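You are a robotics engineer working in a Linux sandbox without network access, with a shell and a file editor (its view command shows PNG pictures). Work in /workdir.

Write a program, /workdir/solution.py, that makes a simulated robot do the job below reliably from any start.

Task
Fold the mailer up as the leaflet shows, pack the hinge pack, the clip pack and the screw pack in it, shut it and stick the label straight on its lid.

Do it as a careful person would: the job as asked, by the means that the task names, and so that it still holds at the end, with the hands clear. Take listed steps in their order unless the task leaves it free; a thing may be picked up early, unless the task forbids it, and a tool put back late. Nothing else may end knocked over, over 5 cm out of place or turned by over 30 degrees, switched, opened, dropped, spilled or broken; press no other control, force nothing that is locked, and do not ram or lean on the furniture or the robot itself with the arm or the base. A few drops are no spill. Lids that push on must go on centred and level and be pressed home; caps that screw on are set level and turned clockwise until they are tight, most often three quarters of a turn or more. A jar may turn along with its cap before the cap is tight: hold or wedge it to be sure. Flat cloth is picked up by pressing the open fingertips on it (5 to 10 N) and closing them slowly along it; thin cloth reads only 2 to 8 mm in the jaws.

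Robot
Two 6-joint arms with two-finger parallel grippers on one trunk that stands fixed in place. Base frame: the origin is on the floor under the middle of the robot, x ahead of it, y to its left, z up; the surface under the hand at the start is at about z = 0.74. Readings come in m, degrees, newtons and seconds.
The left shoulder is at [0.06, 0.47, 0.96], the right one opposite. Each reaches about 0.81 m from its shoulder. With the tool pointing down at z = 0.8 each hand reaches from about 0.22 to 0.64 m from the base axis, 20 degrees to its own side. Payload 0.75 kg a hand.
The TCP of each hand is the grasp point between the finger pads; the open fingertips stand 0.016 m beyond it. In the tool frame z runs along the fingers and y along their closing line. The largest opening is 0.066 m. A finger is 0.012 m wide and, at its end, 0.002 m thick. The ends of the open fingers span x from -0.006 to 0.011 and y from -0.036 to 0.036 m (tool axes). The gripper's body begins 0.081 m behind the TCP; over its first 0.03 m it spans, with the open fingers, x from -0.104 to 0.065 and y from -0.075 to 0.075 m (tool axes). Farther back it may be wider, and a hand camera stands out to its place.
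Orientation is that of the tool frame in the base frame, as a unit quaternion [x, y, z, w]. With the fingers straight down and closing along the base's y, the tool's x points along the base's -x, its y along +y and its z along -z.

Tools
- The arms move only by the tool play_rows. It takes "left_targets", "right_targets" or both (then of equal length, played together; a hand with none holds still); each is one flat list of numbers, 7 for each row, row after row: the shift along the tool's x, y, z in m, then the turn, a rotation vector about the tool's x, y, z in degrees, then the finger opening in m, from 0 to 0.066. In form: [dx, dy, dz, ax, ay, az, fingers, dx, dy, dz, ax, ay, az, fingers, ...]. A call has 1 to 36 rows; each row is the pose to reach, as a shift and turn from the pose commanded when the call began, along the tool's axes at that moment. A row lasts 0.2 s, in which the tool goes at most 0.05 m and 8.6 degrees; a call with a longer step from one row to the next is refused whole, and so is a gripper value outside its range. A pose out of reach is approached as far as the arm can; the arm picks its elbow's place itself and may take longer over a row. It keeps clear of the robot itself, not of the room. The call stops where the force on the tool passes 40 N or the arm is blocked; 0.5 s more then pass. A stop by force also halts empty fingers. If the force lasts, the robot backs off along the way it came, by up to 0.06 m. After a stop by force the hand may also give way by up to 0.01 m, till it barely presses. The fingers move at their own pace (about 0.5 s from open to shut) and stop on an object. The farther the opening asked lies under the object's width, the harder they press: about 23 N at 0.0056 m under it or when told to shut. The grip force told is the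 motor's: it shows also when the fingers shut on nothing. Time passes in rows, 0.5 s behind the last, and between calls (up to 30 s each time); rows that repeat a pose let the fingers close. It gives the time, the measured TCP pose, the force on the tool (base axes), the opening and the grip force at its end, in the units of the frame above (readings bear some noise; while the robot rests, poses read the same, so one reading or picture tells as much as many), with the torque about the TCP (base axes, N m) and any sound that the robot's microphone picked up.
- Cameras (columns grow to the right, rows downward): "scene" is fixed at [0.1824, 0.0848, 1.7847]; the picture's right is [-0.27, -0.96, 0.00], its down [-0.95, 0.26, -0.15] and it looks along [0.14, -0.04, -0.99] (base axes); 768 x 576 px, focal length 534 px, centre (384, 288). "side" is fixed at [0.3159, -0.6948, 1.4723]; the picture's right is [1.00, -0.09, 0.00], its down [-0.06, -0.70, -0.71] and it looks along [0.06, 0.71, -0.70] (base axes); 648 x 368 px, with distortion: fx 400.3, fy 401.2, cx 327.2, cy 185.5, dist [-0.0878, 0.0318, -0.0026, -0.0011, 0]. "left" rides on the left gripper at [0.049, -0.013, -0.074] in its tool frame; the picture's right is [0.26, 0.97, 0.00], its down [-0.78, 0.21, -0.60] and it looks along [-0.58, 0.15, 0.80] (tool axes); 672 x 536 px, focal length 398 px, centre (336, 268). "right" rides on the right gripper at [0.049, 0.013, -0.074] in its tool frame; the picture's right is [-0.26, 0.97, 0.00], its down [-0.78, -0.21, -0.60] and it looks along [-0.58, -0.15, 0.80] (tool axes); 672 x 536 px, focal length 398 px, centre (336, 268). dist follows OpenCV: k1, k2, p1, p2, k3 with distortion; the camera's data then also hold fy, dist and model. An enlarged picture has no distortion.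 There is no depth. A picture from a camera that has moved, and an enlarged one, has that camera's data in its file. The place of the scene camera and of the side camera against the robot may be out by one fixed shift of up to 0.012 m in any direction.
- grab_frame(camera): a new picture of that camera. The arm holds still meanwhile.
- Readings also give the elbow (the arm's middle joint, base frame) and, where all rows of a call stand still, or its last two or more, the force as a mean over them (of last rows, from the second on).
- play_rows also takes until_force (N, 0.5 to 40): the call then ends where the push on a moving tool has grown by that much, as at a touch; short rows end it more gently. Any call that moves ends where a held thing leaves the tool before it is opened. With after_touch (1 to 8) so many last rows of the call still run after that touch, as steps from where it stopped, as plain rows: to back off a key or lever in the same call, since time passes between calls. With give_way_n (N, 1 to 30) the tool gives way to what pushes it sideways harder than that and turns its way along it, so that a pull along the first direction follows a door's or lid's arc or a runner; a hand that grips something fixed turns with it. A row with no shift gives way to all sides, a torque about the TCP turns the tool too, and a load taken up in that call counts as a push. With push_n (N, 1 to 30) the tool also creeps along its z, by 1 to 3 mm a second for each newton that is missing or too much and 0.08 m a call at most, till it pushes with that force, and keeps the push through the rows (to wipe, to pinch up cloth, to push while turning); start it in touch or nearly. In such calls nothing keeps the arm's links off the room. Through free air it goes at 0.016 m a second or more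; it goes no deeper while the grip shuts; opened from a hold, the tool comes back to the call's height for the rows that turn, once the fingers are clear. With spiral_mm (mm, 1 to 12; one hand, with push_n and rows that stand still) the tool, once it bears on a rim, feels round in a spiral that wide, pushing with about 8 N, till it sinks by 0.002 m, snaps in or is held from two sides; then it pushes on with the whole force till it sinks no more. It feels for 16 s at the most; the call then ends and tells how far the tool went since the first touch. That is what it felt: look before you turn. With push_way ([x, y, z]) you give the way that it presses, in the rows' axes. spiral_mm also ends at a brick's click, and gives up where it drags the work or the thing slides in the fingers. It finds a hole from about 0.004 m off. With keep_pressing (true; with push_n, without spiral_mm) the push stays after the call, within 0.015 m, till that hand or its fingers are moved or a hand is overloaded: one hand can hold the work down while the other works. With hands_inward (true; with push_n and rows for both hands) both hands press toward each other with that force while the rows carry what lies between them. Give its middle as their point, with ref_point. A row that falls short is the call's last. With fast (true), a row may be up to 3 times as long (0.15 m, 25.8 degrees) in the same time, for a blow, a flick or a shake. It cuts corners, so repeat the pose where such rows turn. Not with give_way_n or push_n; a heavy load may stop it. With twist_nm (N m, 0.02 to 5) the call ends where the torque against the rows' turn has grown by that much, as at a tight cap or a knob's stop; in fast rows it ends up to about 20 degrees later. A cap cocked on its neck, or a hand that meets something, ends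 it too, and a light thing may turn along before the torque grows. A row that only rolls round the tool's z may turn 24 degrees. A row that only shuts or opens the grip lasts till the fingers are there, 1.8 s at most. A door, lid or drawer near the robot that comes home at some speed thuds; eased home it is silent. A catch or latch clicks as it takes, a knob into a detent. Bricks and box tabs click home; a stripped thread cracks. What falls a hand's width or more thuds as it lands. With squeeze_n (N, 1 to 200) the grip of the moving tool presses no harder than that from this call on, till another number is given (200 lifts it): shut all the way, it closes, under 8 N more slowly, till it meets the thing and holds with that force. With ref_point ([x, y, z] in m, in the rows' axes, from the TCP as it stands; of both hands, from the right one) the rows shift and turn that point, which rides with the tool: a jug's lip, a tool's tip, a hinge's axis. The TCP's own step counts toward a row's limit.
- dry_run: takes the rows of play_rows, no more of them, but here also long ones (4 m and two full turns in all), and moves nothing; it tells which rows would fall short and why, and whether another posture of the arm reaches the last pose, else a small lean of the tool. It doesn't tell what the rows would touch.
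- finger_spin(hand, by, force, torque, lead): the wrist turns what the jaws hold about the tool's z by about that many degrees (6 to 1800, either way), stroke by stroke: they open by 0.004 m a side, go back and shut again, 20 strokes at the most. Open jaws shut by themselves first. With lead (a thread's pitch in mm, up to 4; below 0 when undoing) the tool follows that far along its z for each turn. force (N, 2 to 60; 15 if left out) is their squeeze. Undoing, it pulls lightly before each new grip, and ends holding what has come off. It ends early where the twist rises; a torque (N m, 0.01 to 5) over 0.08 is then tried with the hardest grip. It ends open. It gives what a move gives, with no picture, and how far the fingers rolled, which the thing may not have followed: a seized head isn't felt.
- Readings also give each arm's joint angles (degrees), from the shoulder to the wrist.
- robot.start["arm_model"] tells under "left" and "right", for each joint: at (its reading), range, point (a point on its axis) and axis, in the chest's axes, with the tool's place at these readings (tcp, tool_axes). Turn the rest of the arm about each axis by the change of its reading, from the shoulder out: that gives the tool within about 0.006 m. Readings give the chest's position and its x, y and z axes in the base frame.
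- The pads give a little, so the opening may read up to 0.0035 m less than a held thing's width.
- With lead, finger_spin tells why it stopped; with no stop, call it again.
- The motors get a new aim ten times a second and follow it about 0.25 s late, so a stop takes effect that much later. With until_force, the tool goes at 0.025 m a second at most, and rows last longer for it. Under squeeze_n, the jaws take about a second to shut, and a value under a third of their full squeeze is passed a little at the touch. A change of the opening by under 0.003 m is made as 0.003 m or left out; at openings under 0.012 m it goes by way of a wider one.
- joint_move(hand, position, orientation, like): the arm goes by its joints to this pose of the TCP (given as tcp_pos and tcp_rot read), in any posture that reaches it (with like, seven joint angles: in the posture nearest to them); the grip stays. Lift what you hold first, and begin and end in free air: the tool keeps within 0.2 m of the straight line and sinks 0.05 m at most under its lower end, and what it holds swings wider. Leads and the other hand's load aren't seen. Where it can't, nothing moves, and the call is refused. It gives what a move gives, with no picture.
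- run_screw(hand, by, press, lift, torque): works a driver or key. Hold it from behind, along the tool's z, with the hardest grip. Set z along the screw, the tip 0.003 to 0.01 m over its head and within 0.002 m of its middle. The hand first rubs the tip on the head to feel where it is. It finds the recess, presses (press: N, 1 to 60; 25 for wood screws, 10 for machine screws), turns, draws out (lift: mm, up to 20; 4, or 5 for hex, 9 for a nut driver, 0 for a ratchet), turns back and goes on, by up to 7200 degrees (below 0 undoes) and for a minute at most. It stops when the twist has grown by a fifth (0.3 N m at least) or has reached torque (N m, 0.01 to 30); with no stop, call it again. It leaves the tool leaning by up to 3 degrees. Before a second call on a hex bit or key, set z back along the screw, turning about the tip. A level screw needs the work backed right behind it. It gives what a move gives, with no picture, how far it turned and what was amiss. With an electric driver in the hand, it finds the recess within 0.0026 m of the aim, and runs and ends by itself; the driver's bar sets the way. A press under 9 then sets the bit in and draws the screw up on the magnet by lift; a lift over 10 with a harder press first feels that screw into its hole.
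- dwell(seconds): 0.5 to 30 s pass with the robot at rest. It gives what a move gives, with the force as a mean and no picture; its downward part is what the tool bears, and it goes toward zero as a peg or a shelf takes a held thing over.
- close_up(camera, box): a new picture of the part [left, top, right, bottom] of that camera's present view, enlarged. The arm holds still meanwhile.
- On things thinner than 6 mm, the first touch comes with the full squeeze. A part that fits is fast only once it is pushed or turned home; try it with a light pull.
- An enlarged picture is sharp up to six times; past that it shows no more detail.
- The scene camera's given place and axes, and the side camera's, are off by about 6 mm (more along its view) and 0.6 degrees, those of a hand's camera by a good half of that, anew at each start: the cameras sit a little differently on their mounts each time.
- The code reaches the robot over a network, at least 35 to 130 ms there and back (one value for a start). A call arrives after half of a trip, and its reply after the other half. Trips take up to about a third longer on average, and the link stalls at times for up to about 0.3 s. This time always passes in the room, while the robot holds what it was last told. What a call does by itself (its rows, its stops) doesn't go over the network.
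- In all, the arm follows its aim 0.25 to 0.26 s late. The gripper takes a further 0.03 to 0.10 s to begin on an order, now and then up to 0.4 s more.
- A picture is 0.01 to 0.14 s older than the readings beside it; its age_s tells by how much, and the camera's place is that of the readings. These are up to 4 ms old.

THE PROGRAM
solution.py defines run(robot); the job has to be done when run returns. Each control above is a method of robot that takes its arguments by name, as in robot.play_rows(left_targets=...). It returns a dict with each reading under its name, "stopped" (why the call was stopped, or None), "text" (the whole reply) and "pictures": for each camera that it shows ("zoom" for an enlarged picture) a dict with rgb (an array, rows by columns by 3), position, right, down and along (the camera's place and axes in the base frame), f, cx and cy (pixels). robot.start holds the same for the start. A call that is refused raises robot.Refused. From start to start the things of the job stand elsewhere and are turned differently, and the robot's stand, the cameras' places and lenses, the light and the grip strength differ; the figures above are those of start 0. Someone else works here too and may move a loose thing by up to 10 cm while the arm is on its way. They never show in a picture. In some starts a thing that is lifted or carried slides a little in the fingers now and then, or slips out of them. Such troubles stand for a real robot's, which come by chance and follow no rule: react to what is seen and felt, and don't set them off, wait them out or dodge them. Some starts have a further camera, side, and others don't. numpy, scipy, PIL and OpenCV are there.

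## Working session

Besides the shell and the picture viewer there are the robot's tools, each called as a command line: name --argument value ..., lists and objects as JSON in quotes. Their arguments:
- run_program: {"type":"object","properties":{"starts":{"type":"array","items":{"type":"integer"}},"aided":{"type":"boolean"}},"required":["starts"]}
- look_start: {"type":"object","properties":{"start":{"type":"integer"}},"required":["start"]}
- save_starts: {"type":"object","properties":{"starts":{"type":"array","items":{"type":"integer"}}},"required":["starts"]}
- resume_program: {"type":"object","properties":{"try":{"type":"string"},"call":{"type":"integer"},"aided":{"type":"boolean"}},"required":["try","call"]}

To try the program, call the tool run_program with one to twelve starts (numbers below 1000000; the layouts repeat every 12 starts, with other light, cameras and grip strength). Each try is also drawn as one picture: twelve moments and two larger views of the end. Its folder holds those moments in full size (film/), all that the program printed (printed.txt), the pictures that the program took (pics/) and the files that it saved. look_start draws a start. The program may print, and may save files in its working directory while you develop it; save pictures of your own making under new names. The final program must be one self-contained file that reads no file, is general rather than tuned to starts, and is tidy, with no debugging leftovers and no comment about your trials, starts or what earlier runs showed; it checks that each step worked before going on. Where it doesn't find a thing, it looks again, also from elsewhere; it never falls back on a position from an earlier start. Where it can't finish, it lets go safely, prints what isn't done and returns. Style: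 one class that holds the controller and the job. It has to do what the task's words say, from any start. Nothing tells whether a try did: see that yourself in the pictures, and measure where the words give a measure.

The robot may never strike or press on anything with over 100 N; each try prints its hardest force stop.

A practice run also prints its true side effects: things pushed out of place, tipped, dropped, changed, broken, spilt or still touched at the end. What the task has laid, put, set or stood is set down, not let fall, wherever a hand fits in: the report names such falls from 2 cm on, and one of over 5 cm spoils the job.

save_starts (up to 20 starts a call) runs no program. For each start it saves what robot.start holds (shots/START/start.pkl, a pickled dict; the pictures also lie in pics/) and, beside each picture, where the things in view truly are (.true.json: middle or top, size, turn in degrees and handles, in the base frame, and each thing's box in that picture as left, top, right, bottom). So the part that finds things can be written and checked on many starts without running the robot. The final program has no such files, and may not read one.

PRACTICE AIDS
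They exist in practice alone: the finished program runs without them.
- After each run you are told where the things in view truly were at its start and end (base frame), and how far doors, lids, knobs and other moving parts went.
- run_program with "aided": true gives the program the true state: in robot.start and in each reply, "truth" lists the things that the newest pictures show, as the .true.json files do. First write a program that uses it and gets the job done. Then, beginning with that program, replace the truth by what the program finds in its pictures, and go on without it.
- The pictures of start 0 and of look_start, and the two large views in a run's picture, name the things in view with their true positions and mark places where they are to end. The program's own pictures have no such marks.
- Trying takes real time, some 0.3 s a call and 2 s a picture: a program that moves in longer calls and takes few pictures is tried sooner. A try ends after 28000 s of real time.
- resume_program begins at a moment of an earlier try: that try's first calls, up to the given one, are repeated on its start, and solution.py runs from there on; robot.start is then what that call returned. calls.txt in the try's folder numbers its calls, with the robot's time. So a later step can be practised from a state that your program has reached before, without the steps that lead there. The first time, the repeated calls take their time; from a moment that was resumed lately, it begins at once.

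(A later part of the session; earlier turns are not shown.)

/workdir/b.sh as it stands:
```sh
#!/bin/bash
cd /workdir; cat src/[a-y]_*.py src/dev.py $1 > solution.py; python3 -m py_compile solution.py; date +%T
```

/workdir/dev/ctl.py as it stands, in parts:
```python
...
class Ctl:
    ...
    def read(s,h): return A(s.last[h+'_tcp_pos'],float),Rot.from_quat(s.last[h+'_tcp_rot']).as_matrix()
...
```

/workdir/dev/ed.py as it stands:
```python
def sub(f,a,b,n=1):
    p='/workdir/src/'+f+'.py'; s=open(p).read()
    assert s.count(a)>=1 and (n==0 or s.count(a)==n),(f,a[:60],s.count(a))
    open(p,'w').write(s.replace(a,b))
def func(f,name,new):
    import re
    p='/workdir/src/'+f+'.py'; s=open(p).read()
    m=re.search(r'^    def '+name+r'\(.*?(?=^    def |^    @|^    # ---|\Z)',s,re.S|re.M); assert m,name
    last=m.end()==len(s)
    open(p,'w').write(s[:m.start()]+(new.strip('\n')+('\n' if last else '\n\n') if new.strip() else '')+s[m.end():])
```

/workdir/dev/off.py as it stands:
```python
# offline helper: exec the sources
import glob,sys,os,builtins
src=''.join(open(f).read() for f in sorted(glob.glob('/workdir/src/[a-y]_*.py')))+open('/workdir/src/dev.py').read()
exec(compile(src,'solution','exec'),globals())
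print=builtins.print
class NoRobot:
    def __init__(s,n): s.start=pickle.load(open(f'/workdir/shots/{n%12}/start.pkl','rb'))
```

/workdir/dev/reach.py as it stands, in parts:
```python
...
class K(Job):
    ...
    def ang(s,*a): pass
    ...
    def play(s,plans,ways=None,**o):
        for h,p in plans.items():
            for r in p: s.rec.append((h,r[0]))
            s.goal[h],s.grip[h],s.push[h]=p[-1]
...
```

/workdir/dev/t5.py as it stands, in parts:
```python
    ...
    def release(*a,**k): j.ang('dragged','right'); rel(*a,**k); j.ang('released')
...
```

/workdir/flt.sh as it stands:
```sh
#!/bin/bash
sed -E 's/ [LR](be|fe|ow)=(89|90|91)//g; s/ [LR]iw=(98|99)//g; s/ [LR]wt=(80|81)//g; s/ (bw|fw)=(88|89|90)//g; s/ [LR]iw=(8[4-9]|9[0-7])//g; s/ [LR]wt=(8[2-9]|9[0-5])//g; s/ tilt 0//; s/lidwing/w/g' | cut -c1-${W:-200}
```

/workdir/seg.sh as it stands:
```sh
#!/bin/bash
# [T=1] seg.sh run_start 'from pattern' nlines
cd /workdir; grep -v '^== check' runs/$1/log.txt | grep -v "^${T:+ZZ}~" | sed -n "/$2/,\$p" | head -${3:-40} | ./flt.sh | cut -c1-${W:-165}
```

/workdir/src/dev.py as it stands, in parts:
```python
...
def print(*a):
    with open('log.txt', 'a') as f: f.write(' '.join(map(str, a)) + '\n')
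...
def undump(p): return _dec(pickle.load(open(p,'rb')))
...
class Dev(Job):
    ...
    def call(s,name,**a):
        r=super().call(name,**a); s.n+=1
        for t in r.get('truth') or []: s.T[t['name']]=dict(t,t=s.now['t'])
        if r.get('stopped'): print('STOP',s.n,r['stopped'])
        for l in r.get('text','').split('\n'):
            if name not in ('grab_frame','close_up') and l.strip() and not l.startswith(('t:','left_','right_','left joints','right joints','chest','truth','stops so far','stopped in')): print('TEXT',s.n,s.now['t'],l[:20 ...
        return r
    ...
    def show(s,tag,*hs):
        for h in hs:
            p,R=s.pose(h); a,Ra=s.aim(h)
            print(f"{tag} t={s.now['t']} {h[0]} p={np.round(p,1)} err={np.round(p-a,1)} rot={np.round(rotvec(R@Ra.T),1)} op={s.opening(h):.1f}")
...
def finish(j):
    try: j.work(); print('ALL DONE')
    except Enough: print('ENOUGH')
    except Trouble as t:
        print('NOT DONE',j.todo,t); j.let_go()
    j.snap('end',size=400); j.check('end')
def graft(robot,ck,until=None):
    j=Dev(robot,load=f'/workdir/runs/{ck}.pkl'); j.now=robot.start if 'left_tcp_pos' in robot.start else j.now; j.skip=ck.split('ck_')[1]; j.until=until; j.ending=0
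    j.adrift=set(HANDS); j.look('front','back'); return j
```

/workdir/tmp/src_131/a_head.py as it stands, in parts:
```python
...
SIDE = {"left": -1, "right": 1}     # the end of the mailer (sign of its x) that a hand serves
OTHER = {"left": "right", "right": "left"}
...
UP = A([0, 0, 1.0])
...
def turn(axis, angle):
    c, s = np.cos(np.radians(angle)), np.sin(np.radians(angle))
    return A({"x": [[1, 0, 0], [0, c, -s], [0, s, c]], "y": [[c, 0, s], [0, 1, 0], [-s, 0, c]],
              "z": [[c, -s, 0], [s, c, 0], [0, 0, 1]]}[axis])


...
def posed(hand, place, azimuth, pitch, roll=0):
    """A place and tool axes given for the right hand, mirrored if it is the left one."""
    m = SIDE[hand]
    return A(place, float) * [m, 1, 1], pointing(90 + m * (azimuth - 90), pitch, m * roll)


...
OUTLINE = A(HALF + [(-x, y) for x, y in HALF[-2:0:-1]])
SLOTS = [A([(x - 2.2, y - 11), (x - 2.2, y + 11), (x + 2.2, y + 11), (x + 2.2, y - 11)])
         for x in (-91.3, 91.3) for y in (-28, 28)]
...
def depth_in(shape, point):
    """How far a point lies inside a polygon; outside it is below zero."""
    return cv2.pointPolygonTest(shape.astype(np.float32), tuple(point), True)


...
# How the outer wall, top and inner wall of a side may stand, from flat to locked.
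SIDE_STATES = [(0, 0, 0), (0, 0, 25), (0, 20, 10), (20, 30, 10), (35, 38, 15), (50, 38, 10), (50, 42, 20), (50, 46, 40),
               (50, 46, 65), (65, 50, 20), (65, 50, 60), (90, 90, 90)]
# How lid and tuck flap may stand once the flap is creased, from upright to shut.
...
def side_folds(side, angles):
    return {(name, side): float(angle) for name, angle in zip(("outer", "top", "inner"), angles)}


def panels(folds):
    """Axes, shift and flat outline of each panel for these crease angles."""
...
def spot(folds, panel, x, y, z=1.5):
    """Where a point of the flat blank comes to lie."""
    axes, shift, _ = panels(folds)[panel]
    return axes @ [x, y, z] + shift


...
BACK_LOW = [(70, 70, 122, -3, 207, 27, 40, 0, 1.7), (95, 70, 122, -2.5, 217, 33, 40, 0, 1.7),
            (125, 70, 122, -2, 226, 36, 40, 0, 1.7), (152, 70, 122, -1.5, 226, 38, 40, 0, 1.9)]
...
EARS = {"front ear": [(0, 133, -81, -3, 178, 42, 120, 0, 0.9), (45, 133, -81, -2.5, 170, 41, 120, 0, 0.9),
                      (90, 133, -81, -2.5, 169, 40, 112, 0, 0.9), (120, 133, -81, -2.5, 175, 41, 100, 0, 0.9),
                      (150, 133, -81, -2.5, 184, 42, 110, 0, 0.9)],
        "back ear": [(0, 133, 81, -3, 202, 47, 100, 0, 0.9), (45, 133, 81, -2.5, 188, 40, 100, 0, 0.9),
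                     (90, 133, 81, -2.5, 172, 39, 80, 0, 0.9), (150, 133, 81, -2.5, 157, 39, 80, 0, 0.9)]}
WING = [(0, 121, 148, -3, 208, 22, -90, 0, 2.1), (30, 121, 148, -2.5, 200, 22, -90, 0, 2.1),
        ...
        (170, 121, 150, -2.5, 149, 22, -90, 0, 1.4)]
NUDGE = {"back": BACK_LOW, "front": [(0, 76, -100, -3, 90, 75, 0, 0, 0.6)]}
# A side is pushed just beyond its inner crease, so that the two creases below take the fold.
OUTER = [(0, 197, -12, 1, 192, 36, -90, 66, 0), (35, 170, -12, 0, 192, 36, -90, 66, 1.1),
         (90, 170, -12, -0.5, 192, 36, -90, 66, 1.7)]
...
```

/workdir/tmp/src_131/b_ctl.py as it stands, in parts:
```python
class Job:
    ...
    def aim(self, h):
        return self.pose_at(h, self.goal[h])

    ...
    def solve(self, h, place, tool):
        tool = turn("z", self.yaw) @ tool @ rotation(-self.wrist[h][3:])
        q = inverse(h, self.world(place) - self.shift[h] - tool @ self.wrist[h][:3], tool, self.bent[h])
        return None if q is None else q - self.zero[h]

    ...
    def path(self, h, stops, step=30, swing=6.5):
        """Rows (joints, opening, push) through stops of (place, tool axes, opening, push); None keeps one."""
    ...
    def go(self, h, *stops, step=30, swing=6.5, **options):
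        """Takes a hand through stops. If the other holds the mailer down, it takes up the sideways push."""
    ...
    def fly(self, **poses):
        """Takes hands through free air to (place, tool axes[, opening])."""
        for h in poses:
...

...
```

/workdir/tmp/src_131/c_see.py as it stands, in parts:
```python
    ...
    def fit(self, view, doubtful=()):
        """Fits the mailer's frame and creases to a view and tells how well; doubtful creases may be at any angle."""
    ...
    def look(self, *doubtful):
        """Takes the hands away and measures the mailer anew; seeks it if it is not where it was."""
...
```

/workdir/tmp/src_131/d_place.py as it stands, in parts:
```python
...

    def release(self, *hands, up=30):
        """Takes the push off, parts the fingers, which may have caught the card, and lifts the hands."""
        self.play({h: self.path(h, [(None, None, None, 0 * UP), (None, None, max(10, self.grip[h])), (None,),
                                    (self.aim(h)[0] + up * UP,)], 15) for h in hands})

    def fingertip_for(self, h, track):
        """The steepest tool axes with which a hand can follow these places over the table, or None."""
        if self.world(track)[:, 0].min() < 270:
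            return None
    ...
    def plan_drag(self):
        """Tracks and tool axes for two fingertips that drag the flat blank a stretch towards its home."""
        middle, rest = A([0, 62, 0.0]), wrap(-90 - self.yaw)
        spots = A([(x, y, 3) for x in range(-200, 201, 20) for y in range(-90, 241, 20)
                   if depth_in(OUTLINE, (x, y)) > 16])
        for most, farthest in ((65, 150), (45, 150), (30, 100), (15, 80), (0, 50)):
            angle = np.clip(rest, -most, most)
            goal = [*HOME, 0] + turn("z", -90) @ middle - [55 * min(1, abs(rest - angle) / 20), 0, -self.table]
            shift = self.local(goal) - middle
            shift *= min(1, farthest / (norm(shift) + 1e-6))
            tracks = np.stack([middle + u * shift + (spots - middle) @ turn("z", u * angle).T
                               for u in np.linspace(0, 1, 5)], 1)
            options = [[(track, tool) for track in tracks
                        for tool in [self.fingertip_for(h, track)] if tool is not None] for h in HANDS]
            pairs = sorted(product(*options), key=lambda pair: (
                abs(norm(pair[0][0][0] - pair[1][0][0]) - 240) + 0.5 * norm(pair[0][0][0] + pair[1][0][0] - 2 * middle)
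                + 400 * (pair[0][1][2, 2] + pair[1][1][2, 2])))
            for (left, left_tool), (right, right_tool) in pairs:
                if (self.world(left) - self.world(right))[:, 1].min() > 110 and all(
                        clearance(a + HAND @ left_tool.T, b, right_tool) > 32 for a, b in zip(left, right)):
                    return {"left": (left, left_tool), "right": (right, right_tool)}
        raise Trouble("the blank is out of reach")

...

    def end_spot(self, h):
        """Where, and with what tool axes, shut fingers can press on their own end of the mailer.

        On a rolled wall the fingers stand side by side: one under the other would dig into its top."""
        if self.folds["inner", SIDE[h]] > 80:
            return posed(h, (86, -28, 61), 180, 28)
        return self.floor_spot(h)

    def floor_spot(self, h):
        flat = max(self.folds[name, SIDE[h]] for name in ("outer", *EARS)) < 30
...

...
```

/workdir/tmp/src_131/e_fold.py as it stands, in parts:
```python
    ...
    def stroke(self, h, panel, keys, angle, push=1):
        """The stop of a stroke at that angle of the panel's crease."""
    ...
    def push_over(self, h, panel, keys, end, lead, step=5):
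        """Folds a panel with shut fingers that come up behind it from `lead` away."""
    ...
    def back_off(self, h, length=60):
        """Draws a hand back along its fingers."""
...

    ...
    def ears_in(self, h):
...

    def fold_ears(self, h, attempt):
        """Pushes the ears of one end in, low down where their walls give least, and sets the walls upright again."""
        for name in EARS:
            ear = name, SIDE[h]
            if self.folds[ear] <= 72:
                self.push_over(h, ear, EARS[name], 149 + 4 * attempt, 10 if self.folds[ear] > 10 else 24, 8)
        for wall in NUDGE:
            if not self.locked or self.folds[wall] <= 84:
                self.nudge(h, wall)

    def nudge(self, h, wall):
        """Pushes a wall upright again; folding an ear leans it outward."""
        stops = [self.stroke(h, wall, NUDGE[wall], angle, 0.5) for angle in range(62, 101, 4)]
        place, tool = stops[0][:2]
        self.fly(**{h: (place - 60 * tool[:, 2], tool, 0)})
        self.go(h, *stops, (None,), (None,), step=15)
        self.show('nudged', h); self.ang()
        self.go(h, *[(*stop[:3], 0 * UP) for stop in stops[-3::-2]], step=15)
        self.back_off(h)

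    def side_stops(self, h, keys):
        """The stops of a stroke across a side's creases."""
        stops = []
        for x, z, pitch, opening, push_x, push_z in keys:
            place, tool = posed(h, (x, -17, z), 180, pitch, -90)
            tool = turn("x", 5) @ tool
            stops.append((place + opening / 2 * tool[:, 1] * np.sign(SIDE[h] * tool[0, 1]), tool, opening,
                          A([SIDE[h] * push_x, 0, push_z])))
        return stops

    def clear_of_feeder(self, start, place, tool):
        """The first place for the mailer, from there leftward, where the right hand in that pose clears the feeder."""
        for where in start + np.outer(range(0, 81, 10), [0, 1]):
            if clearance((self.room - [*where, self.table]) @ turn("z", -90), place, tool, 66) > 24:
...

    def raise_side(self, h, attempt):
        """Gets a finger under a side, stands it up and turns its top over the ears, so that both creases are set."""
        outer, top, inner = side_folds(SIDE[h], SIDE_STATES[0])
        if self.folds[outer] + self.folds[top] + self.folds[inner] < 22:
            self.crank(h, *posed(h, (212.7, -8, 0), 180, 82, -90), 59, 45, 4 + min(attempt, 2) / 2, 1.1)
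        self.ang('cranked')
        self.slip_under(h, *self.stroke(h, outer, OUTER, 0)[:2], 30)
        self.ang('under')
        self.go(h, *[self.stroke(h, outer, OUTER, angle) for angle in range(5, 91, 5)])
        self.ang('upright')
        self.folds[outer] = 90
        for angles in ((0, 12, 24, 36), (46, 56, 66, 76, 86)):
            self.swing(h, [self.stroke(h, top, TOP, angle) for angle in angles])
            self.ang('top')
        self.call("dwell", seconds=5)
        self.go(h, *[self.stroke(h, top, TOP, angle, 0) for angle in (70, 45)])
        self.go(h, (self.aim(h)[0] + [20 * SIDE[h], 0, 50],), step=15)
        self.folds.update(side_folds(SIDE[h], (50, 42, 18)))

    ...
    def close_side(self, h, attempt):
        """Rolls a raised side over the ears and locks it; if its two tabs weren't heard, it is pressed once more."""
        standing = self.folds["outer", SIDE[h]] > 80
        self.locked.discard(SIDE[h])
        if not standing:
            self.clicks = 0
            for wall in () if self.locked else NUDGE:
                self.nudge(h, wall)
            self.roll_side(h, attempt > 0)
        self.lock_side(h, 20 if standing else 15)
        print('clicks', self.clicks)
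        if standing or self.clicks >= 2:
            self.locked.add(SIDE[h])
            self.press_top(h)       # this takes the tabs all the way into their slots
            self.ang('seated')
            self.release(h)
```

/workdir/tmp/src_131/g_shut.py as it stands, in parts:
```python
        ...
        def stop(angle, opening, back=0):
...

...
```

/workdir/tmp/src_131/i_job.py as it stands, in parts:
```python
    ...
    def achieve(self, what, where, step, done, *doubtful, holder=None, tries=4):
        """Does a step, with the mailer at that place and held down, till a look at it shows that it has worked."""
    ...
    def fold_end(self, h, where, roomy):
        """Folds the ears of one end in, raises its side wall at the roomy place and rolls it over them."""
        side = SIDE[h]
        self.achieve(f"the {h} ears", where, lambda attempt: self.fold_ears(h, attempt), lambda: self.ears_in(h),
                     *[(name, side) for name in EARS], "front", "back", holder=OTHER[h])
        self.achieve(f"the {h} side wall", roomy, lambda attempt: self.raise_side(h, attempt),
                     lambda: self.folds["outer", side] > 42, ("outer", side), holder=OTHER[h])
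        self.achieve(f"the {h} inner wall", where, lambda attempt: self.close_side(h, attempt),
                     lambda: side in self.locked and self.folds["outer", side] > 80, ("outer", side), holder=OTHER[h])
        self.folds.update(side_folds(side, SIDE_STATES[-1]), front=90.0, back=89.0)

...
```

View /workdir/tmp/a.png

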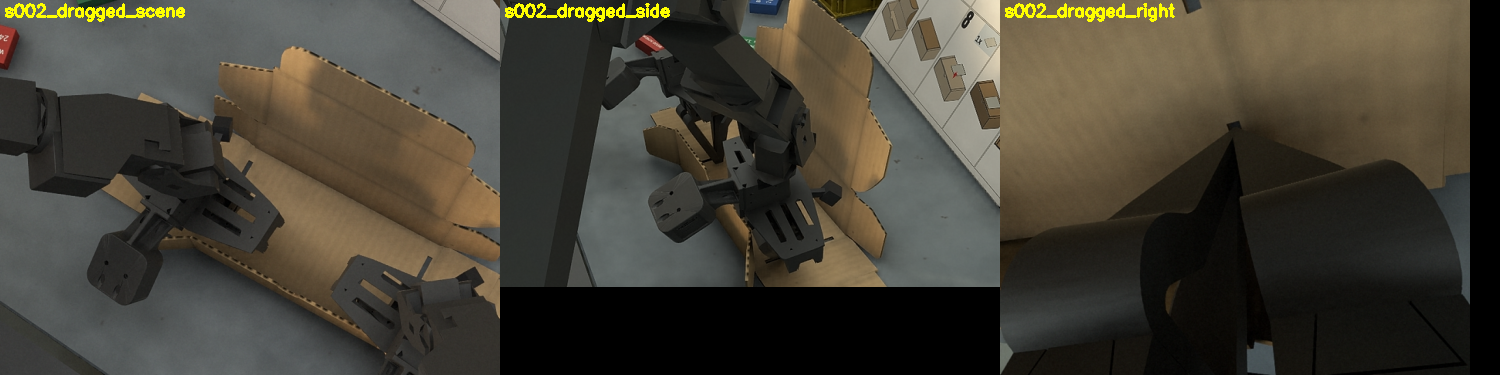

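```bash
cd /workdir; cat > tmp/e1.py <<'E'
import sys; sys.path.insert(0,'dev')
from ed import *
sub('a_head','''        "back ear": [(0, 133, 81, -3, 202, 47, 100, 0, 0.9), (45, 133, 81, -2.5, 188, 40, 100, 0, 0.9),
                     (90, 133, 81, -2.5, 172, 39, 80, 0, 0.9), (150, 133, 81, -2.5, 157, 39, 80, 0, 0.9)]}''',
'''        "back ear": [(0, 133, 81, -3, 202, 42, 100, 0, 0.9), (30, 133, 81, -2.5, 186, 37, 100, 0, 0.9),
                     (60, 133, 81, -2.5, 164, 34, 100, 0, 0.9), (90, 133, 81, -2.5, 161, 33, 92, 0, 0.9),
                     (120, 133, 81, -2.5, 160, 34, 80, 0, 0.9), (150, 133, 81, -2.5, 152, 35, 80, 0, 0.9)]}''')
sub('a_head','''NUDGE = {"back": BACK_LOW, "front": [(0, 76, -100, -3, 90, 75, 0, 0, 0.6)]}
''','''NUDGE = {"back": BACK_LOW, "front": [(0, 76, -100, -3, 90, 75, 0, 0, 0.6)]}
LEAN = [(0, 65, 150, 7, 125, 40, 0, 0, -1)]
''')
sub('a_head','''SIDE_STATES = [(0, 0, 0), (0, 0, 25), (0, 20, 10), (20, 30, 10), (35, 38, 15), (50, 38, 10), (50, 42, 20), (50, 46, 40),
               (50, 46, 65), (65, 50, 20), (65, 50, 60), (90, 90, 90)]''',
'''SIDE_STATES = [(0, 0, 0), (0, 0, 25), (0, 20, 10), (20, 30, 10), (35, 38, 15), (50, 5, 0), (50, 38, 10), (50, 42, 20),
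               (50, 46, 40), (50, 46, 65), (65, 50, 20), (65, 50, 60), (90, 90, 90)]''')
func('e_fold','ears_in','')
func('e_fold','fold_ears','''    def fold_ears(self, h, attempt):
        """Pushes the ears of one end in, low down where their walls give least."""
        for name in EARS:
            ear = name, SIDE[h]
            if self.folds[ear] <= 72:
                self.push_over(h, ear, EARS[name], 149 + 4 * attempt, 10 if self.folds[ear] > 10 else 24, 8)
''')
func('e_fold','nudge','''    def nudge(self, h, wall, keys, angles):
        """Pushes a wall through these angles; the friction of its crease keeps some of the move."""
        stops = [self.stroke(h, wall, keys, angle, 0.5) for angle in angles]
        place, tool = stops[0][:2]
        self.fly(**{h: (place - 60 * tool[:, 2], tool, 0)})
        self.go(h, *stops, (None,), (None,), step=15)
        self.show('nudged', h); self.ang()
        self.go(h, *[(*stop[:3], 0 * UP) for stop in stops[-3::-2]], step=15)
        self.back_off(h)
''')
sub('e_fold','''        outer, top, inner = side_folds(SIDE[h], SIDE_STATES[0])
        if self.folds[outer] + self.folds[top] + self.folds[inner] < 22:
''','''        outer, top, _ = side_folds(SIDE[h], SIDE_STATES[0])
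        print('wing at', spot(self.folds, ("wing", SIDE[h]), 132.7 * SIDE[h], 160, 3))
        if not self.locked and spot(self.folds, ("wing", SIDE[h]), 132.7 * SIDE[h], 160, 3)[1] < 53:
            self.nudge(h, "back", LEAN, range(100, 55, -4))     # or the side would catch the tip of the wing
        if self.side_turn(h) < 22:
''')
sub('e_fold','''    def raise_side(self''','''    def side_turn(self, h):
        """How far the three creases of a side have turned its inner wall."""
        return sum(self.folds[key] for key in side_folds(SIDE[h], SIDE_STATES[0]))

    def raise_side(self''')
sub('e_fold','''            for wall in () if self.locked else NUDGE:
                self.nudge(h, wall)
''','''            for wall, keys in NUDGE.items():        # folding an ear leans its wall outward
                if not self.locked or self.folds[wall] <= 84:
                    self.nudge(h, wall, keys, range(62, 101, 4))
''')
sub('i_job','''        side = SIDE[h]
        self.achieve(f"the {h} ears", where, lambda attempt: self.fold_ears(h, attempt), lambda: self.ears_in(h),
                     *[(name, side) for name in EARS], "front", "back", holder=OTHER[h])
        self.achieve(f"the {h} side wall", roomy, lambda attempt: self.raise_side(h, attempt),
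                     lambda: self.folds["outer", side] > 42, ("outer", side), holder=OTHER[h])
''','''        side = SIDE[h]
        ears, outer, wing = [(name, side) for name in EARS], ("outer", side), ("wing", side)
        self.achieve(f"the {h} ears", where, lambda attempt: self.fold_ears(h, attempt),
                     lambda: all(self.folds[ear] > 72 for ear in ears), *ears, "front", "back", wing, holder=OTHER[h])
        self.achieve(f"the {h} side wall", roomy, lambda attempt: self.raise_side(h, attempt),
                     lambda: self.folds[outer] > 42 and self.side_turn(h) > 75, outer, wing, holder=OTHER[h])
''')
sub('i_job','''lambda: side in self.locked and self.folds["outer", side] > 80, ("outer", side), holder=OTHER[h])''','''lambda: side in self.locked and self.folds[outer] > 80, outer, holder=OTHER[h])''')
func('d_place','release','''    def release(self, *hands, up=30):
        """Takes the push off and lifts the hands.

        On a wall's top the fingers part, as they may have caught the card; on the floor they may stand in a slot."""
        openings = {h: max(10 * (self.aim(h)[0][2] > 15), self.grip[h]) for h in hands}
        self.play({h: self.path(h, [(None, None, None, 0 * UP), (None, None, openings[h]), (None,),
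                                    (self.aim(h)[0] + up * UP,)], 15) for h in hands})
''')
sub('d_place','''                   if depth_in(OUTLINE, (x, y)) > 16])''','''                   if depth_in(OUTLINE, (x, y)) > 16 and all(depth_in(slot, (x, y)) < -20 for slot in SLOTS)])''')
func('d_place','end_spot','''    def end_spot(self, h):
        """Where, and with what tool axes, shut fingers can drag their own end of the mailer.

        On a rolled wall the fingers stand side by side: one under the other would dig into its top. On the floor
        they keep well away from the slots."""
        if self.folds["inner", SIDE[h]] > 80:
            return posed(h, (86, -28, 61), 180, 28)
        return self.floor_spot(h, 62, 71)
''')
func('d_place','floor_spot','''    def floor_spot(self, h, x=78, pitch=78):
        """A place on the floor at the hand's own end, and tool axes; farther in once that end is being folded."""
        if max(self.folds[name, SIDE[h]] for name in ("outer", *EARS)) > 30:
            x, pitch = 45, 78
        place, tool = posed(h, (x, -14, 3), 180, pitch, -90)
        return place, turn("x", 6) @ tool
''')
E
python3 tmp/e1.py; grep -n "ears_in\|\.nudge(" src/*.py dev/reach.py; sed -n '/def push_over/,/def crank/p;/def raise_front/,/def side_stops/p' src/e_fold.py | grep -n "^$" | head; cat dev/reach.py | head -50
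```

```text
src/e_fold.py:190:            self.nudge(h, "back", LEAN, range(100, 55, -4))     # or the side would catch the tip of the wing
src/e_fold.py:244:                    self.nudge(h, wall, keys, range(62, 101, 4))
11:
29:
36:
46:
exec(open('/workdir/dev/off.py').read())
import copy
class K(Job):
    def __init__(s,where,yaw=-90,folds={}):
        super().__init__(NoRobot(0)); s.origin=A([*where,740.]); s.yaw=yaw; s.folds.update(folds); s.adrift=set(); s.rec=[]; s.park(*HANDS); s.rec=[]
    def call(s,name,**a): return {'stopped':None,'text':''}
    def joints(s,h): return s.goal[h] if h in s.goal else super().joints(h)
    def opening(s,h): return s.grip[h]
    def ang(s,*a): pass
    show=ang
    def route(s,h,place,tool,grip=None,load=None):
        s.reach(h,place,tool)
        q=s.reach(h,place,tool)
        if q is None: raise Trouble('reach')
        return [(q,s.grip[h] if grip is None else grip,np.zeros(3))]
    def play(s,plans,ways=None,**o):
        for h,p in plans.items():
            for r in p: s.rec.append((h,r[0]))
            s.goal[h],s.grip[h],s.push[h]=p[-1]
W={'front':91,'back':88}
E2={**W,**{(n,m):85 for n in EARS for m in (-1,1)}}
L={**E2,**side_folds(-1,(90,90,90))}; T={**L,**side_folds(1,(90,90,90))}
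def held(h,f):
    def g(j): j.hold_end(h); f(j)
    return g
STEPS={'low':(LEFT_WORK,{**E2,**side_folds(-1,(50,33,74))},held('right',lambda j:j.close_side('left',0))),'lowR':(RIGHT_WORK,{**L,**side_folds(1,(50,33,74))},held('left',lambda j:j.close_side('right',0))),'dab':(LABEL_WORK,T,lambda j:j.dab_label('left')),'lift':(HOME,{},lambda j:j.lift_back(0)),'front':(LEFT_WORK,{'back':46},lambda j:j.raise_front(0)),'back':(LEFT_WORK,{'back':46,'front':91},lambda j:j.crease_back(0)),
'earsL':(LEFT_WORK,W,held('right',lambda j:j.fold_ears('left',0))),'sideL':(LEFT_WORK,E2,held('right',lambda j:(j.raise_side('left',0),j.close_side('left',0)))),
'earsR':(RIGHT_WORK,{**W,**side_folds(-1,(90,90,90))},held('left',lambda j:j.fold_ears('right',0))),'sideR':(RIGHT_WORK,L,held('left',lambda j:(j.raise_side('right',0),j.close_side('right',0)))),
'tuck':(RIGHT_WORK,T,lambda j:j.crease_tuck('left',116)),'wingL':(RIGHT_WORK,T,lambda j:j.crease_wing('left',170)),'wingR':(RIGHT_WORK,T,lambda j:j.crease_wing('right',170)),'shut':(RIGHT_WORK,T,lambda j:j.shut_lid('left',0))}
if __name__=='__main__':
  print=builtins.print
  for name,(where,folds,f) in STEPS.items():
    if sys.argv[1:] and name not in sys.argv[1:]: continue
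    o=[]
    for d in [(0,0,0),(12,0,0),(-12,0,0),(0,12,0),(0,-12,0),(0,0,5),(0,0,-5),(10,10,7),(10,-10,-7)]:
        j=K(where+d[:2],-90+d[2],folds); sv=sys.stdout; sys.stdout=open(os.devnull,'w')
        try: f(j); Q=A([q for h,q in j.rec]); r=f"{Q[:,2].min():3.0f}/{abs(Q[:,4]).min():2.0f}/{np.delete(np.minimum(Q-JOINT_MIN,JOINT_MAX-Q),2,1).min():2.0f}"
        except Trouble as t: r='   FAIL  '
        sys.stdout=sv; o.append(r)
    print(f'{name:6}',' '.join(o))
```

```bash
cd /workdir; python3 - <<'E'
import sys; sys.path.insert(0,'dev')
from ed import *
sub('i_job','''        ears, outer, wing = [(name, side) for name in EARS], ("outer", side), ("wing", side)
''','''        ears, outer = [(name, side) for name in EARS], ("outer", side)
''')
sub('i_job','''*ears, "front", "back", wing, holder=OTHER[h])''','''*ears, "front", "back", ("wing", side),
                     holder=OTHER[h])''')
sub('i_job','''self.side_turn(h) > 75, outer, wing, holder''','''self.side_turn(h) > 75, outer, holder''')
E
sed -i "s/j.raise_front(0)/j.raise_front()/" dev/reach.py; python3 dev/reach.py earsL earsR sideL sideR
cat > tmp/wg.py <<'E'
exec(open('/workdir/dev/off.py').read())
j=Dev(None,load='/workdir/runs/132_start171/ck_the_left_ears0.pkl')
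o={-1:[],1:[]}; S={-1:[],1:[]}
for f in sorted(glob.glob('/workdir/runs/1[23]*/g*.pkl')):
    g=undump(f); d=g['doubt']
    if not d or isinstance(d[0],str): continue
    side=d[0][1]
    if len(d)==4 and d[0][0]=='front ear': dd=(*d,('wing',side))
    elif len(d)==1 and d[0][0]=='outer' and g['folds'][d[0]]<60: dd=d
    else: continue
    j.origin,j.yaw,j.folds,j.table=g['origin'],g['yaw'],dict(g['folds']),g['table']; j.hidden=lambda v:g['hid']; j.locked={-1} if side>0 else set()
    q=Job.fit(j,g['view'],dd)
    if len(d)==4: o[side].append((round(j.folds['wing',side]),round(j.folds['back'])))
    else: S[side].append((round(j.folds['outer',side]),round(j.side_turn('left' if side<0 else 'right'))))
for s in (-1,1): print(s,'wing,back',' '.join(f'{a}/{b}' for a,b in o[s])); print(s,'outer,turn',' '.join(f'{a}/{b}' for a,b in S[s]))
E
time python3 tmp/wg.py
```

```text
earsL   74/29/17  69/28/15  78/29/19  75/30/18  72/27/16  83/28/15  61/30/12  85/29/13  49/29/ 6
sideL   54/30/ 6  48/31/ 4  59/28/ 9  56/29/ 8  52/30/ 5  66/26/12  36/33/ 0  68/25/13  35/35/ 0
earsR   72/26/16  68/25/14  76/27/18  70/25/15  74/27/17  60/27/11  81/26/10  47/26/ 5  83/26/ 8
sideR   51/30/ 5  45/31/ 2  57/29/ 7  48/30/ 3  54/29/ 6  36/33/ 0  64/26/11  35/37/ 0  66/26/12
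-1 wing,back 13/86 12/86 14/86 12/87 22/82 22/86 12/87 13/88 12/87 11/88 14/86 9/89 13/88 15/87 11/89 9/90 11/88
-1 outer,turn 49/113 48/117 50/111 49/115 49/110 50/107 49/141 48/108 50/111 48/106 50/108 50/105 51/102 51/103 51/130 50/122
1 wing,back 1/88 1/88 0/88 1/87 1/88 1/87 2/87 0/88 2/88 1/88 1/88 0/88
1 outer,turn 49/106 48/107 52/140 47/110 50/109 49/107 50/106 54/99 51/113 51/101 49/139 49/113
real	2m0.664s
user	1m57.674s
sys	0m0.835s
```

```bash
cd /workdir; cat > dev/t5.py <<'E'
def main(robot):
    s=171 if abs(robot.start['t']-570.4)<3 else 177
    j=graft(robot,f'132_start{s}/ck_the_left_side_wall0','left inner')
    j.look('front','back',('wing',-1)); finish(j)
E
./b.sh dev/t5.py; grep -E "^37[345] " runs/131_start177/calls.txt
```

```text
03:09:20
373 580.8 s play_rows
374 587.2 s play_rows
375 587.2 s close_up
```

resume_program --try "131_start171" --call 326 --aided true

```text
start 171: the program ran to its end; ended at 955 s after 239 calls; force stops 2, the hardest at 40 N; side effects: none; picture: runs/135_start171/film.png
truly, at the start (base frame, m): mailer middle [0.374, 0.008, 0.741], turned -57.0 degrees; hinge pack middle [0.638, 0.41, 0.748], turned 112.0 degrees; mailer inside top [0.378, 0.011, 0.743], turned -57.0 degrees; clip pack middle [0.364, 0.407, 0.748], turned 64.0 degrees; screw pack middle [0.53, 0.456, 0.748], turned 45.0 degrees; label middle [0.515, -0.35, 0.815], turned -95.0 degrees; mailer front wall middle [0.306, -0.036, 0.741], turned to -0.0 degrees (shut 90.0, open 0.0); mailer right front ear middle [0.371, -0.135, 0.741], turned to -0.0 degrees (shut 90.0, open 0.0); mailer right outer wall middle [0.443, -0.097, 0.741], turned to -0.0 degrees (shut 90.0, open 0.0); mailer right wall top middle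 [0.459, -0.123, 0.741], turned to 0.0 degrees (shut 90.0, open 0.0); mailer back wall middle [0.443, 0.053, 0.741], turned to -0.0 degrees (shut 90.0, open 0.0); mailer left back ear middle [0.377, 0.151, 0.741], turned to 0.0 degrees (shut 90.0, open 0.0); mailer left inner wall middle [0.272, 0.166, 0.741], turned to 0.0 degrees (shut 90.0, open 0.0); mailer right back ear middle [0.506, -0.047, 0.741], turned to 0.0 degrees (shut 90.0, open 0.0); mailer right inner wall middle [0.476, -0.149, 0.741], turned to 0.0 degrees (shut 90.0, open 0.0); mailer left lid wing middle [0.452, 0.186, 0.741], turned to 0.0 degrees (shut 90.0, open 0.0)
truly, at the end (base frame, m): mailer middle [0.391, -0.021, 0.741], turned -90.0 degrees; hinge pack middle [0.638, 0.41, 0.748], turned 112.0 degrees; mailer inside top [0.395, -0.021, 0.743], turned -90.0 degrees; clip pack middle [0.364, 0.407, 0.748], turned 64.0 degrees; screw pack middle [0.53, 0.456, 0.748], turned 45.0 degrees; label middle [0.515, -0.35, 0.815], turned -95.0 degrees; mailer right inner wall middle [0.392, -0.208, 0.742], turned to 0.4 degrees (shut 90.0, open 0.0); label feeder middle [0.555, -0.354, 0.777], turned -95.0 degrees; mailer right lid wing middle [0.455, -0.128, 0.849], turned to 0.1 degrees (shut 90.0, open 0.0); mailer right wall top middle [0.392, -0.178, 0.742], turned to -0.5 degrees (shut 90.0, open 0.0); mailer right front ear middle [0.325, -0.135, 0.768], turned to -35.7 degrees (shut 90.0, open 0.0); mailer left wall top middle [0.391, 0.112, 0.788], turned to 37.2 degrees (shut 90.0, open 0.0); mailer right outer wall middle [0.392, -0.147, 0.742], turned to 0.3 degrees (shut 90.0, open 0.0); mailer right back ear middle [0.453, -0.138, 0.767], turned to -13.2 degrees (shut 90.0,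 open 0.0); mailer left inner wall middle [0.391, 0.088, 0.803], turned to 65.2 degrees (shut 90.0, open 0.0); mailer left lid wing middle [0.446, 0.084, 0.85], turned to 25.5 degrees (shut 90.0, open 0.0)
truly, parts that move: mailer front wall turns from 90 (shut) to 0 (open) degrees: -0 at the start, -0 to 92.5 on the way, 91.6 at the end; mailer right front ear turns from 90 (shut) to 0 (open) degrees: -0 at the start, -35.8 to -0 on the way, -35.7 at the end; mailer right outer wall turns from 90 (shut) to 0 (open) degrees: -0 at the start, -0 to 0.7 on the way, 0.3 at the end; mailer right wall top turns from 90 (shut) to 0 (open) degrees: 0 at the start, -0.5 to 0 on the way, -0.5 at the end; mailer back wall turns from 90 (shut) to 0 (open) degrees: -0 at the start, -0 to 92.7 on the way, 84.9 at the end; mailer left back ear turns from 90 (shut) to 0 (open) degrees: 0 at the start, -17.5 to 124.9 on the way, 89.7 at the end; mailer left inner wall turns from 90 (shut) to 0 (open) degrees: 0 at the start, 0 to 119.8 on the way, 65.2 at the end; mailer right back ear turns from 90 (shut) to 0 (open) degrees: 0 at the start, -17.5 to 0 on the way, -13.2 at the end
```

```bash
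cd /workdir; W=135 ./seg.sh 135_start171 'look' 70 | sed -E 's/R[a-z]+=-?[0-9]+ ?//g' | grep -v "more\|TEXT" | head -50
```

```text
  #1 look box [-2.  2.  1.] 0  fw=92 Lbe=85 Lfe=86 Lw=33 Lwt=1 lid=1 
     fit 0.87 [387.2 -19.5] -89.4 front=94(92) back=90(88)
  #2 look box [-3.  2.  1.] 0  fw=92 Lbe=85 Lfe=86 Lw=33 Lwt=1 lid=1 
     fit 0.943 [387.2 -19.5] -89.4 front=94(92) back=89(88) wingL=33(33)
aside [386. -15.]
===== the left side wall 0 393 573.2
  #3 held box [-3.  2.  1.] 0  fw=92 Lbe=85 Lfe=86 lid=1 
wing at [-124.37   29.23  107.84]
near singular 402 left [  49.   36.   97. -101.   11.  109.]
nudged t=597.1 l p=[-64.4 103.3  83.5] err=[ 0.6  0.2 -0.7] rot=[-0.1 -0.1  0.1] op=0.0
  #4  box [-3.  1.  1.] 0  bw=60 fw=92 Lbe=74 Lw=33 lid=-3 
near singular 405 left [  51.   34.   99. -101.   12.  109.]
near singular 406 left [  56.   29.  107. -107.   17.  119.]
crank 4.0 -0.3 1.6 [ 0.47 -2.51 -0.34]
  #5 cranked box [-2.  1.  1.] 0  fw=92 Lfe=86 Liw=11 Lwt=5 
  #6 under box [-2.  1.  1.] 0  fw=92 Lbe=74 Lfe=86 Liw=11 Lwt=5 
  #7 upright box [-2.  1.  1.] 0  fw=91 Liw=16 Low=88 Lwt=10 
  #8 top box [-2.  1.  1.] 0  fw=91 Lbe=93 Lfe=94 Liw=23 Lwt=23 
  #9 top box [-2.  1.  1.] 0  fw=91 Lbe=102 Lfe=93 Liw=28 Lwt=62 
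  #10 look box [-2.  1.  1.] 0  Liw=14 Lw=33 Lwt=34 
     fit 0.927 [388.6 -18.5] -89.3 front=92 back=69 outerL=52 topL=42(34) innerL=5(14)
===== the left inner wall 0 446 669.2
  #11 held box [-2.  1.  1.] 0  bw=69 fw=91 Lfe=87 lid=-2 
nudged t=686.9 l p=[-71.6  50.9  70.5] err=[-1.6  2.5  1.1] rot=[0.4 0.  0.2] op=0.0
  #12  box [-2. -2.  1.] 1  fw=91 Lbe=88 Liw=14 Lw=33 Lwt=34 lid=1 
nudged t=700.7 l p=[-73.9 -58.6  45.6] err=[ 2.1 -6.5 -2.1] rot=[-0.3  0.3 -0.7] op=0.0
  #13  box [-1.  1.  1.] 0  fw=92 Lbe=84 Lfe=88 Liw=14 Low=47 Lwt=34 
tip [-123.92    0.    103.62]
  #14 rolled box [-1.  1.  1.] 0  fw=92 Lbe=99 Lfe=105 Liw=47 Lwt=61 
STOP 472 stopped in row 10 (left hand): the held thing left the tool; the commanded pose is now the measured one
  #15 down box [-1.  0.  1.] 0  fw=92 Liw=106 Lwt=42 
  #16 pinched box [-1.  0.  1.] 0  fw=92 Liw=114 Lwt=44 
  #17 pushed box [-1.  0.  1.] 0  fw=92 Liw=113 Lwt=52 
  #18 locked box [-2. -1.  1.] 0  Lbe=77 Lfe=88 Liw=80 Lw=62 Low=49 Lwt=38 
clicks 0
  #19 look box [-3.  1.  1.] 0  Liw=70 Lw=62 Lwt=34 
     fit 0.844 [387.1 -18.6] -89.2 front=92 back=79 outerL=45 topL=65(34) innerL=25(70)
===== the left inner wall 1 502 755.0
  #20 held box [-2.  1.  1.] 0  bw=79 fw=92 Lfe=88 
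nudged t=769.0 l p=[-71.9  53.7  70.2] err=[-1.9  5.3  0.9] rot=[ 0.8 -0.1  0.5] op=0.0
  #21  box [-3. -3.  1.] 2  fw=92 Lbe=84 Liw=72 Lw=16 
nudged t=782.7 l p=[-72.8 -61.4  46.2] err=[ 3.2 -9.3 -1.4] rot=[-0.6  0.2 -0.9] op=0.0
  #22  box [-2. -0.  1.] 1  fw=92 Lbe=79 Lfe=88 Liw=70 Low=45 Lwt=35 
tip [-98.24   0.    84.54]
  #23 rolled box [-2. -0.  1.] 0  Lfe=93 Liw=62 Lw=40 Lwt=63 
STOP 526 stopped in row 7 (left hand): the force on the tool passed its limit at 40 N (the readings are from after the stop); the comma
Trouble with the left inner wall: stopped in row 7 (left hand): the force on the tool passed its limit at 40 N (the readings are from a
  #24 look box [-3.  1.  1.] 1  Liw=63 Lw=40 Lwt=36 
     fit 0.927 [386.3 -20.9] -88.8 front=92 back=82 outerL=45 topL=64(36) innerL=27(63)
===== the left inner wall 2 533 810.7
```

```bash
cd /workdir; cat > tmp/e2.py <<'E'
import sys; sys.path.insert(0,'dev')
from ed import *
sub('a_head','''LEAN = [(0, 65, 150, 7, 125, 40, 0, 0, -1)]
''','''FLATTEN = [(60, 74, 150, 1.5, 192, 25, 20, 0, 0), (100, 74, 150, 1.5, 192, 25, -10, 0, 0)]
''')
func('e_fold','nudge','''    def nudge(self, h, wall):
        """Pushes a wall upright again; folding an ear leans it outward."""
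        stops = [self.stroke(h, wall, NUDGE[wall], angle, 0.5) for angle in range(62, 101, 4)]
        place, tool = stops[0][:2]
        self.fly(**{h: (place - 60 * tool[:, 2], tool, 0)})
        self.go(h, *stops, (None,), (None,), step=15)
        self.show('nudged', h); self.ang()
        self.go(h, *[(*stop[:3], 0 * UP) for stop in stops[-3::-2]], step=15)
        self.back_off(h)

    def clear_wing(self, h):
        """Presses a bent wing flat between the fingers and leans the lid back, out of the rising side's way."""
        place, tool = self.stroke(h, "back", FLATTEN, self.folds["back"])[:2]
        self.fly(**{h: (place - [0, 12, 0] - 90 * tool[:, 2], tool, 66)})
        self.go(h, (place - [0, 12, 0],), (None, None, 42), (place,), (None, None, 0), (None,), step=15, squeeze_n=20)
        self.ang('flat')
        self.go(h, self.stroke(h, "back", FLATTEN, 72), step=6)
        self.call("dwell", seconds=9)
        self.ang('flat')
        self.go(h, (None, None, 60), (None,))
        self.back_off(h, 90)
        self.ang('flattened')
''')
sub('e_fold','''            self.nudge(h, "back", LEAN, range(100, 55, -4))     # or the side would catch the tip of the wing
''','''            self.clear_wing(h)
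''')
sub('e_fold','''            for wall, keys in NUDGE.items():        # folding an ear leans its wall outward
                if not self.locked or self.folds[wall] <= 84:
                    self.nudge(h, wall, keys, range(62, 101, 4))
''','''            for wall in NUDGE:
                if not self.locked or self.folds[wall] <= 84:
                    self.nudge(h, wall)
''')
E
python3 tmp/e2.py; cat > tmp/chk.py <<'E'
exec(open('/workdir/dev/off.py').read())
j=Dev(None,load='/workdir/runs/132_start171/ck_the_left_side_wall0.pkl')
for b in (70,80,90):
    p,t=j.stroke('left','back',FLATTEN,b)[:2]; n=panels({**j.folds,'back':b})['lid'][0][:,2]
    print(b,p.round(),t[:,1].round(2),n.round(2),t[:,2].round(2),j.solve('left',p,t).round(),j.solve('left',p-90*t[:,2],t).round())
E
python3 tmp/chk.py; grep -n "squeeze_n" src/*.py | cut -c1-150
```

```text
70 [-74.  87.  92.] [ 0.11  0.97 -0.2 ] [ 0.   -0.94  0.34] [ 0.89 -0.19 -0.42] [  27.   47.   82.   77.   62. -110.] [  18.   40.   88.   71.   69. -110.]
80 [-74.  71.  96.] [ 0.17  0.98 -0.08] [ 0.   -0.98  0.17] [ 0.89 -0.19 -0.42] [  28.   45.   87.   78.   61. -120.] [  19.   37.   93.   72.   68. -120.]
90 [-74.  54.  98.] [0.23 0.97 0.04] [ 0. -1.  0.] [ 0.89 -0.19 -0.42] [  29.   42.   92.   80.   60. -130.] [  19.   35.   98.   73.   67. -129.]
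src/e_fold.py:167:        self.go(h, (place - [0, 12, 0],), (None, None, 42), (place,), (None, None, 0), (None,), step=15, squeeze_n=20)
src/e_fold.py:231:            self.go(h, stop, (None,), squeeze_n=20)
src/e_fold.py:233:        self.go(h, (None, None, 0), (None,), squeeze_n=5)
src/f_pack.py:152:        self.go(h, (None, None, 0), (None,), (None,), squeeze_n=12)
src/g_shut.py:29:        self.go(h, stop(start, 0), (None,), squeeze_n=12)
src/g_shut.py:74:            self.go(h, (place, tool, None, push), (place, tool, opening), squeeze_n=20)
src/h_label.py:83:        self.go(h, (None, None, 0), (None,), (None,), squeeze_n=15)
```

```bash
cd /workdir; cat > tmp/e3.py <<'E'
import sys; sys.path.insert(0,'dev')
from ed import *
sub('a_head','''FLATTEN = [(60, 74, 150, 1.5, 192, 25, 20, 0, 0), (100, 74, 150, 1.5, 192, 25, -10, 0, 0)]
''','')
func('e_fold','clear_wing','''    def clear_wing(self, h):
        """Presses a bent wing flat between the fingers and leans the lid back, out of the rising side's way."""
        def stop(angle, before=0, short=0):
            place, tool = posed(h, (74, -before, 96), 192, 25)
            lean = turn("x", angle - 90)
            return lean @ (place - short * tool[:, 2]) + [0, 54, 1.5], lean @ tool

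        back = self.folds["back"]
        self.fly(**{h: (*stop(back, 16, 90), 66)})
        self.go(h, stop(back, 16), (*stop(back), 42), (None, None, 0), (None,), step=15, squeeze_n=20)
        self.ang('flat')
        self.go(h, stop(72), step=6)
        self.call("dwell", seconds=9)
        self.ang('flat')
        self.go(h, (None, None, 60), (None,), stop(72, 10, 90))
        self.ang('flattened')
''')
E
python3 tmp/e3.py; ./b.sh dev/t5.py
```

```text
03:24:18
```

resume_program --try "131_start171" --call 326 --aided true

```text
start 171: the program ran to its end; ended at 771 s after 131 calls; force stops 0; side effects: none; picture: runs/136_start171/film.png
truly, at the start (base frame, m): mailer middle [0.374, 0.008, 0.741], turned -57.0 degrees; hinge pack middle [0.638, 0.41, 0.748], turned 112.0 degrees; mailer inside top [0.378, 0.011, 0.743], turned -57.0 degrees; clip pack middle [0.364, 0.407, 0.748], turned 64.0 degrees; screw pack middle [0.53, 0.456, 0.748], turned 45.0 degrees; label middle [0.515, -0.35, 0.815], turned -95.0 degrees; mailer front wall middle [0.306, -0.036, 0.741], turned to -0.0 degrees (shut 90.0, open 0.0); mailer right front ear middle [0.371, -0.135, 0.741], turned to -0.0 degrees (shut 90.0, open 0.0); mailer right outer wall middle [0.443, -0.097, 0.741], turned to -0.0 degrees (shut 90.0, open 0.0); mailer right wall top middle [0.459, -0.123, 0.741], turned to 0.0 degrees (shut 90.0, open 0.0); mailer back wall middle [0.443, 0.053, 0.741], turned to -0.0 degrees (shut 90.0, open 0.0); mailer left back ear middle [0.377, 0.151, 0.741], turned to 0.0 degrees (shut 90.0, open 0.0); mailer left inner wall middle [0.272, 0.166, 0.741], turned to 0.0 degrees (shut 90.0, open 0.0); mailer right back ear middle [0.506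, -0.047, 0.741], turned to 0.0 degrees (shut 90.0, open 0.0); mailer right inner wall middle [0.476, -0.149, 0.741], turned to 0.0 degrees (shut 90.0, open 0.0); mailer left lid wing middle [0.452, 0.186, 0.741], turned to 0.0 degrees (shut 90.0, open 0.0)
truly, at the end (base frame, m): mailer middle [0.391, -0.017, 0.741], turned -90.0 degrees; hinge pack middle [0.638, 0.41, 0.748], turned 112.0 degrees; mailer inside top [0.395, -0.017, 0.743], turned -90.0 degrees; clip pack middle [0.364, 0.407, 0.748], turned 64.0 degrees; screw pack middle [0.53, 0.456, 0.748], turned 45.0 degrees; label middle [0.515, -0.35, 0.815], turned -95.0 degrees; mailer right inner wall middle [0.389, -0.204, 0.742], turned to 0.5 degrees (shut 90.0, open 0.0); label feeder middle [0.555, -0.354, 0.777], turned -95.0 degrees; mailer right lid wing middle [0.447, -0.124, 0.85], turned to 0.1 degrees (shut 90.0, open 0.0); mailer right wall top middle [0.389, -0.174, 0.742], turned to -0.5 degrees (shut 90.0, open 0.0); mailer right front ear middle [0.322, -0.131, 0.768], turned to -35.7 degrees (shut 90.0, open 0.0); mailer right outer wall middle [0.39, -0.143, 0.742], turned to 0.4 degrees (shut 90.0, open 0.0); mailer left lid wing middle [0.445, 0.089, 0.85], turned to 8.8 degrees (shut 90.0, open 0.0); mailer right back ear middle [0.452, -0.135, 0.767], turned to -17.4 degrees (shut 90.0, open 0.0); mailer left wall top middle [0.391, 0.078, 0.796], turned to 93.6 degrees (shut 90.0, open 0.0); mailer left front ear middle [0.361, 0.078, 0.767], turned to 89.5 degrees (shut 90.0, open 0.0)
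truly, parts that move: mailer front wall turns from 90 (shut) to 0 (open) degrees: -0 at the start, -0 to 92.5 on the way, 90.6 at the end; mailer right front ear turns from 90 (shut) to 0 (open) degrees: -0 at the start, -35.8 to -0 on the way, -35.7 at the end; mailer right outer wall turns from 90 (shut) to 0 (open) degrees: -0 at the start, -0 to 0.5 on the way, 0.4 at the end; mailer right wall top turns from 90 (shut) to 0 (open) degrees: 0 at the start, -0.5 to 0 on the way, -0.5 at the end; mailer back wall turns from 90 (shut) to 0 (open) degrees: -0 at the start, -0 to 92.5 on the way, 87.7 at the end; mailer left back ear turns from 90 (shut) to 0 (open) degrees: 0 at the start, 0 to 102.7 on the way, 89.4 at the end; mailer left inner wall turns from 90 (shut) to 0 (open) degrees: 0 at the start, 0 to 107.7 on the way, 85.6 at the end; mailer right back ear turns from 90 (shut) to 0 (open) degrees: 0 at the start, -17.5 to 0 on the way, -17.4 at the end
```

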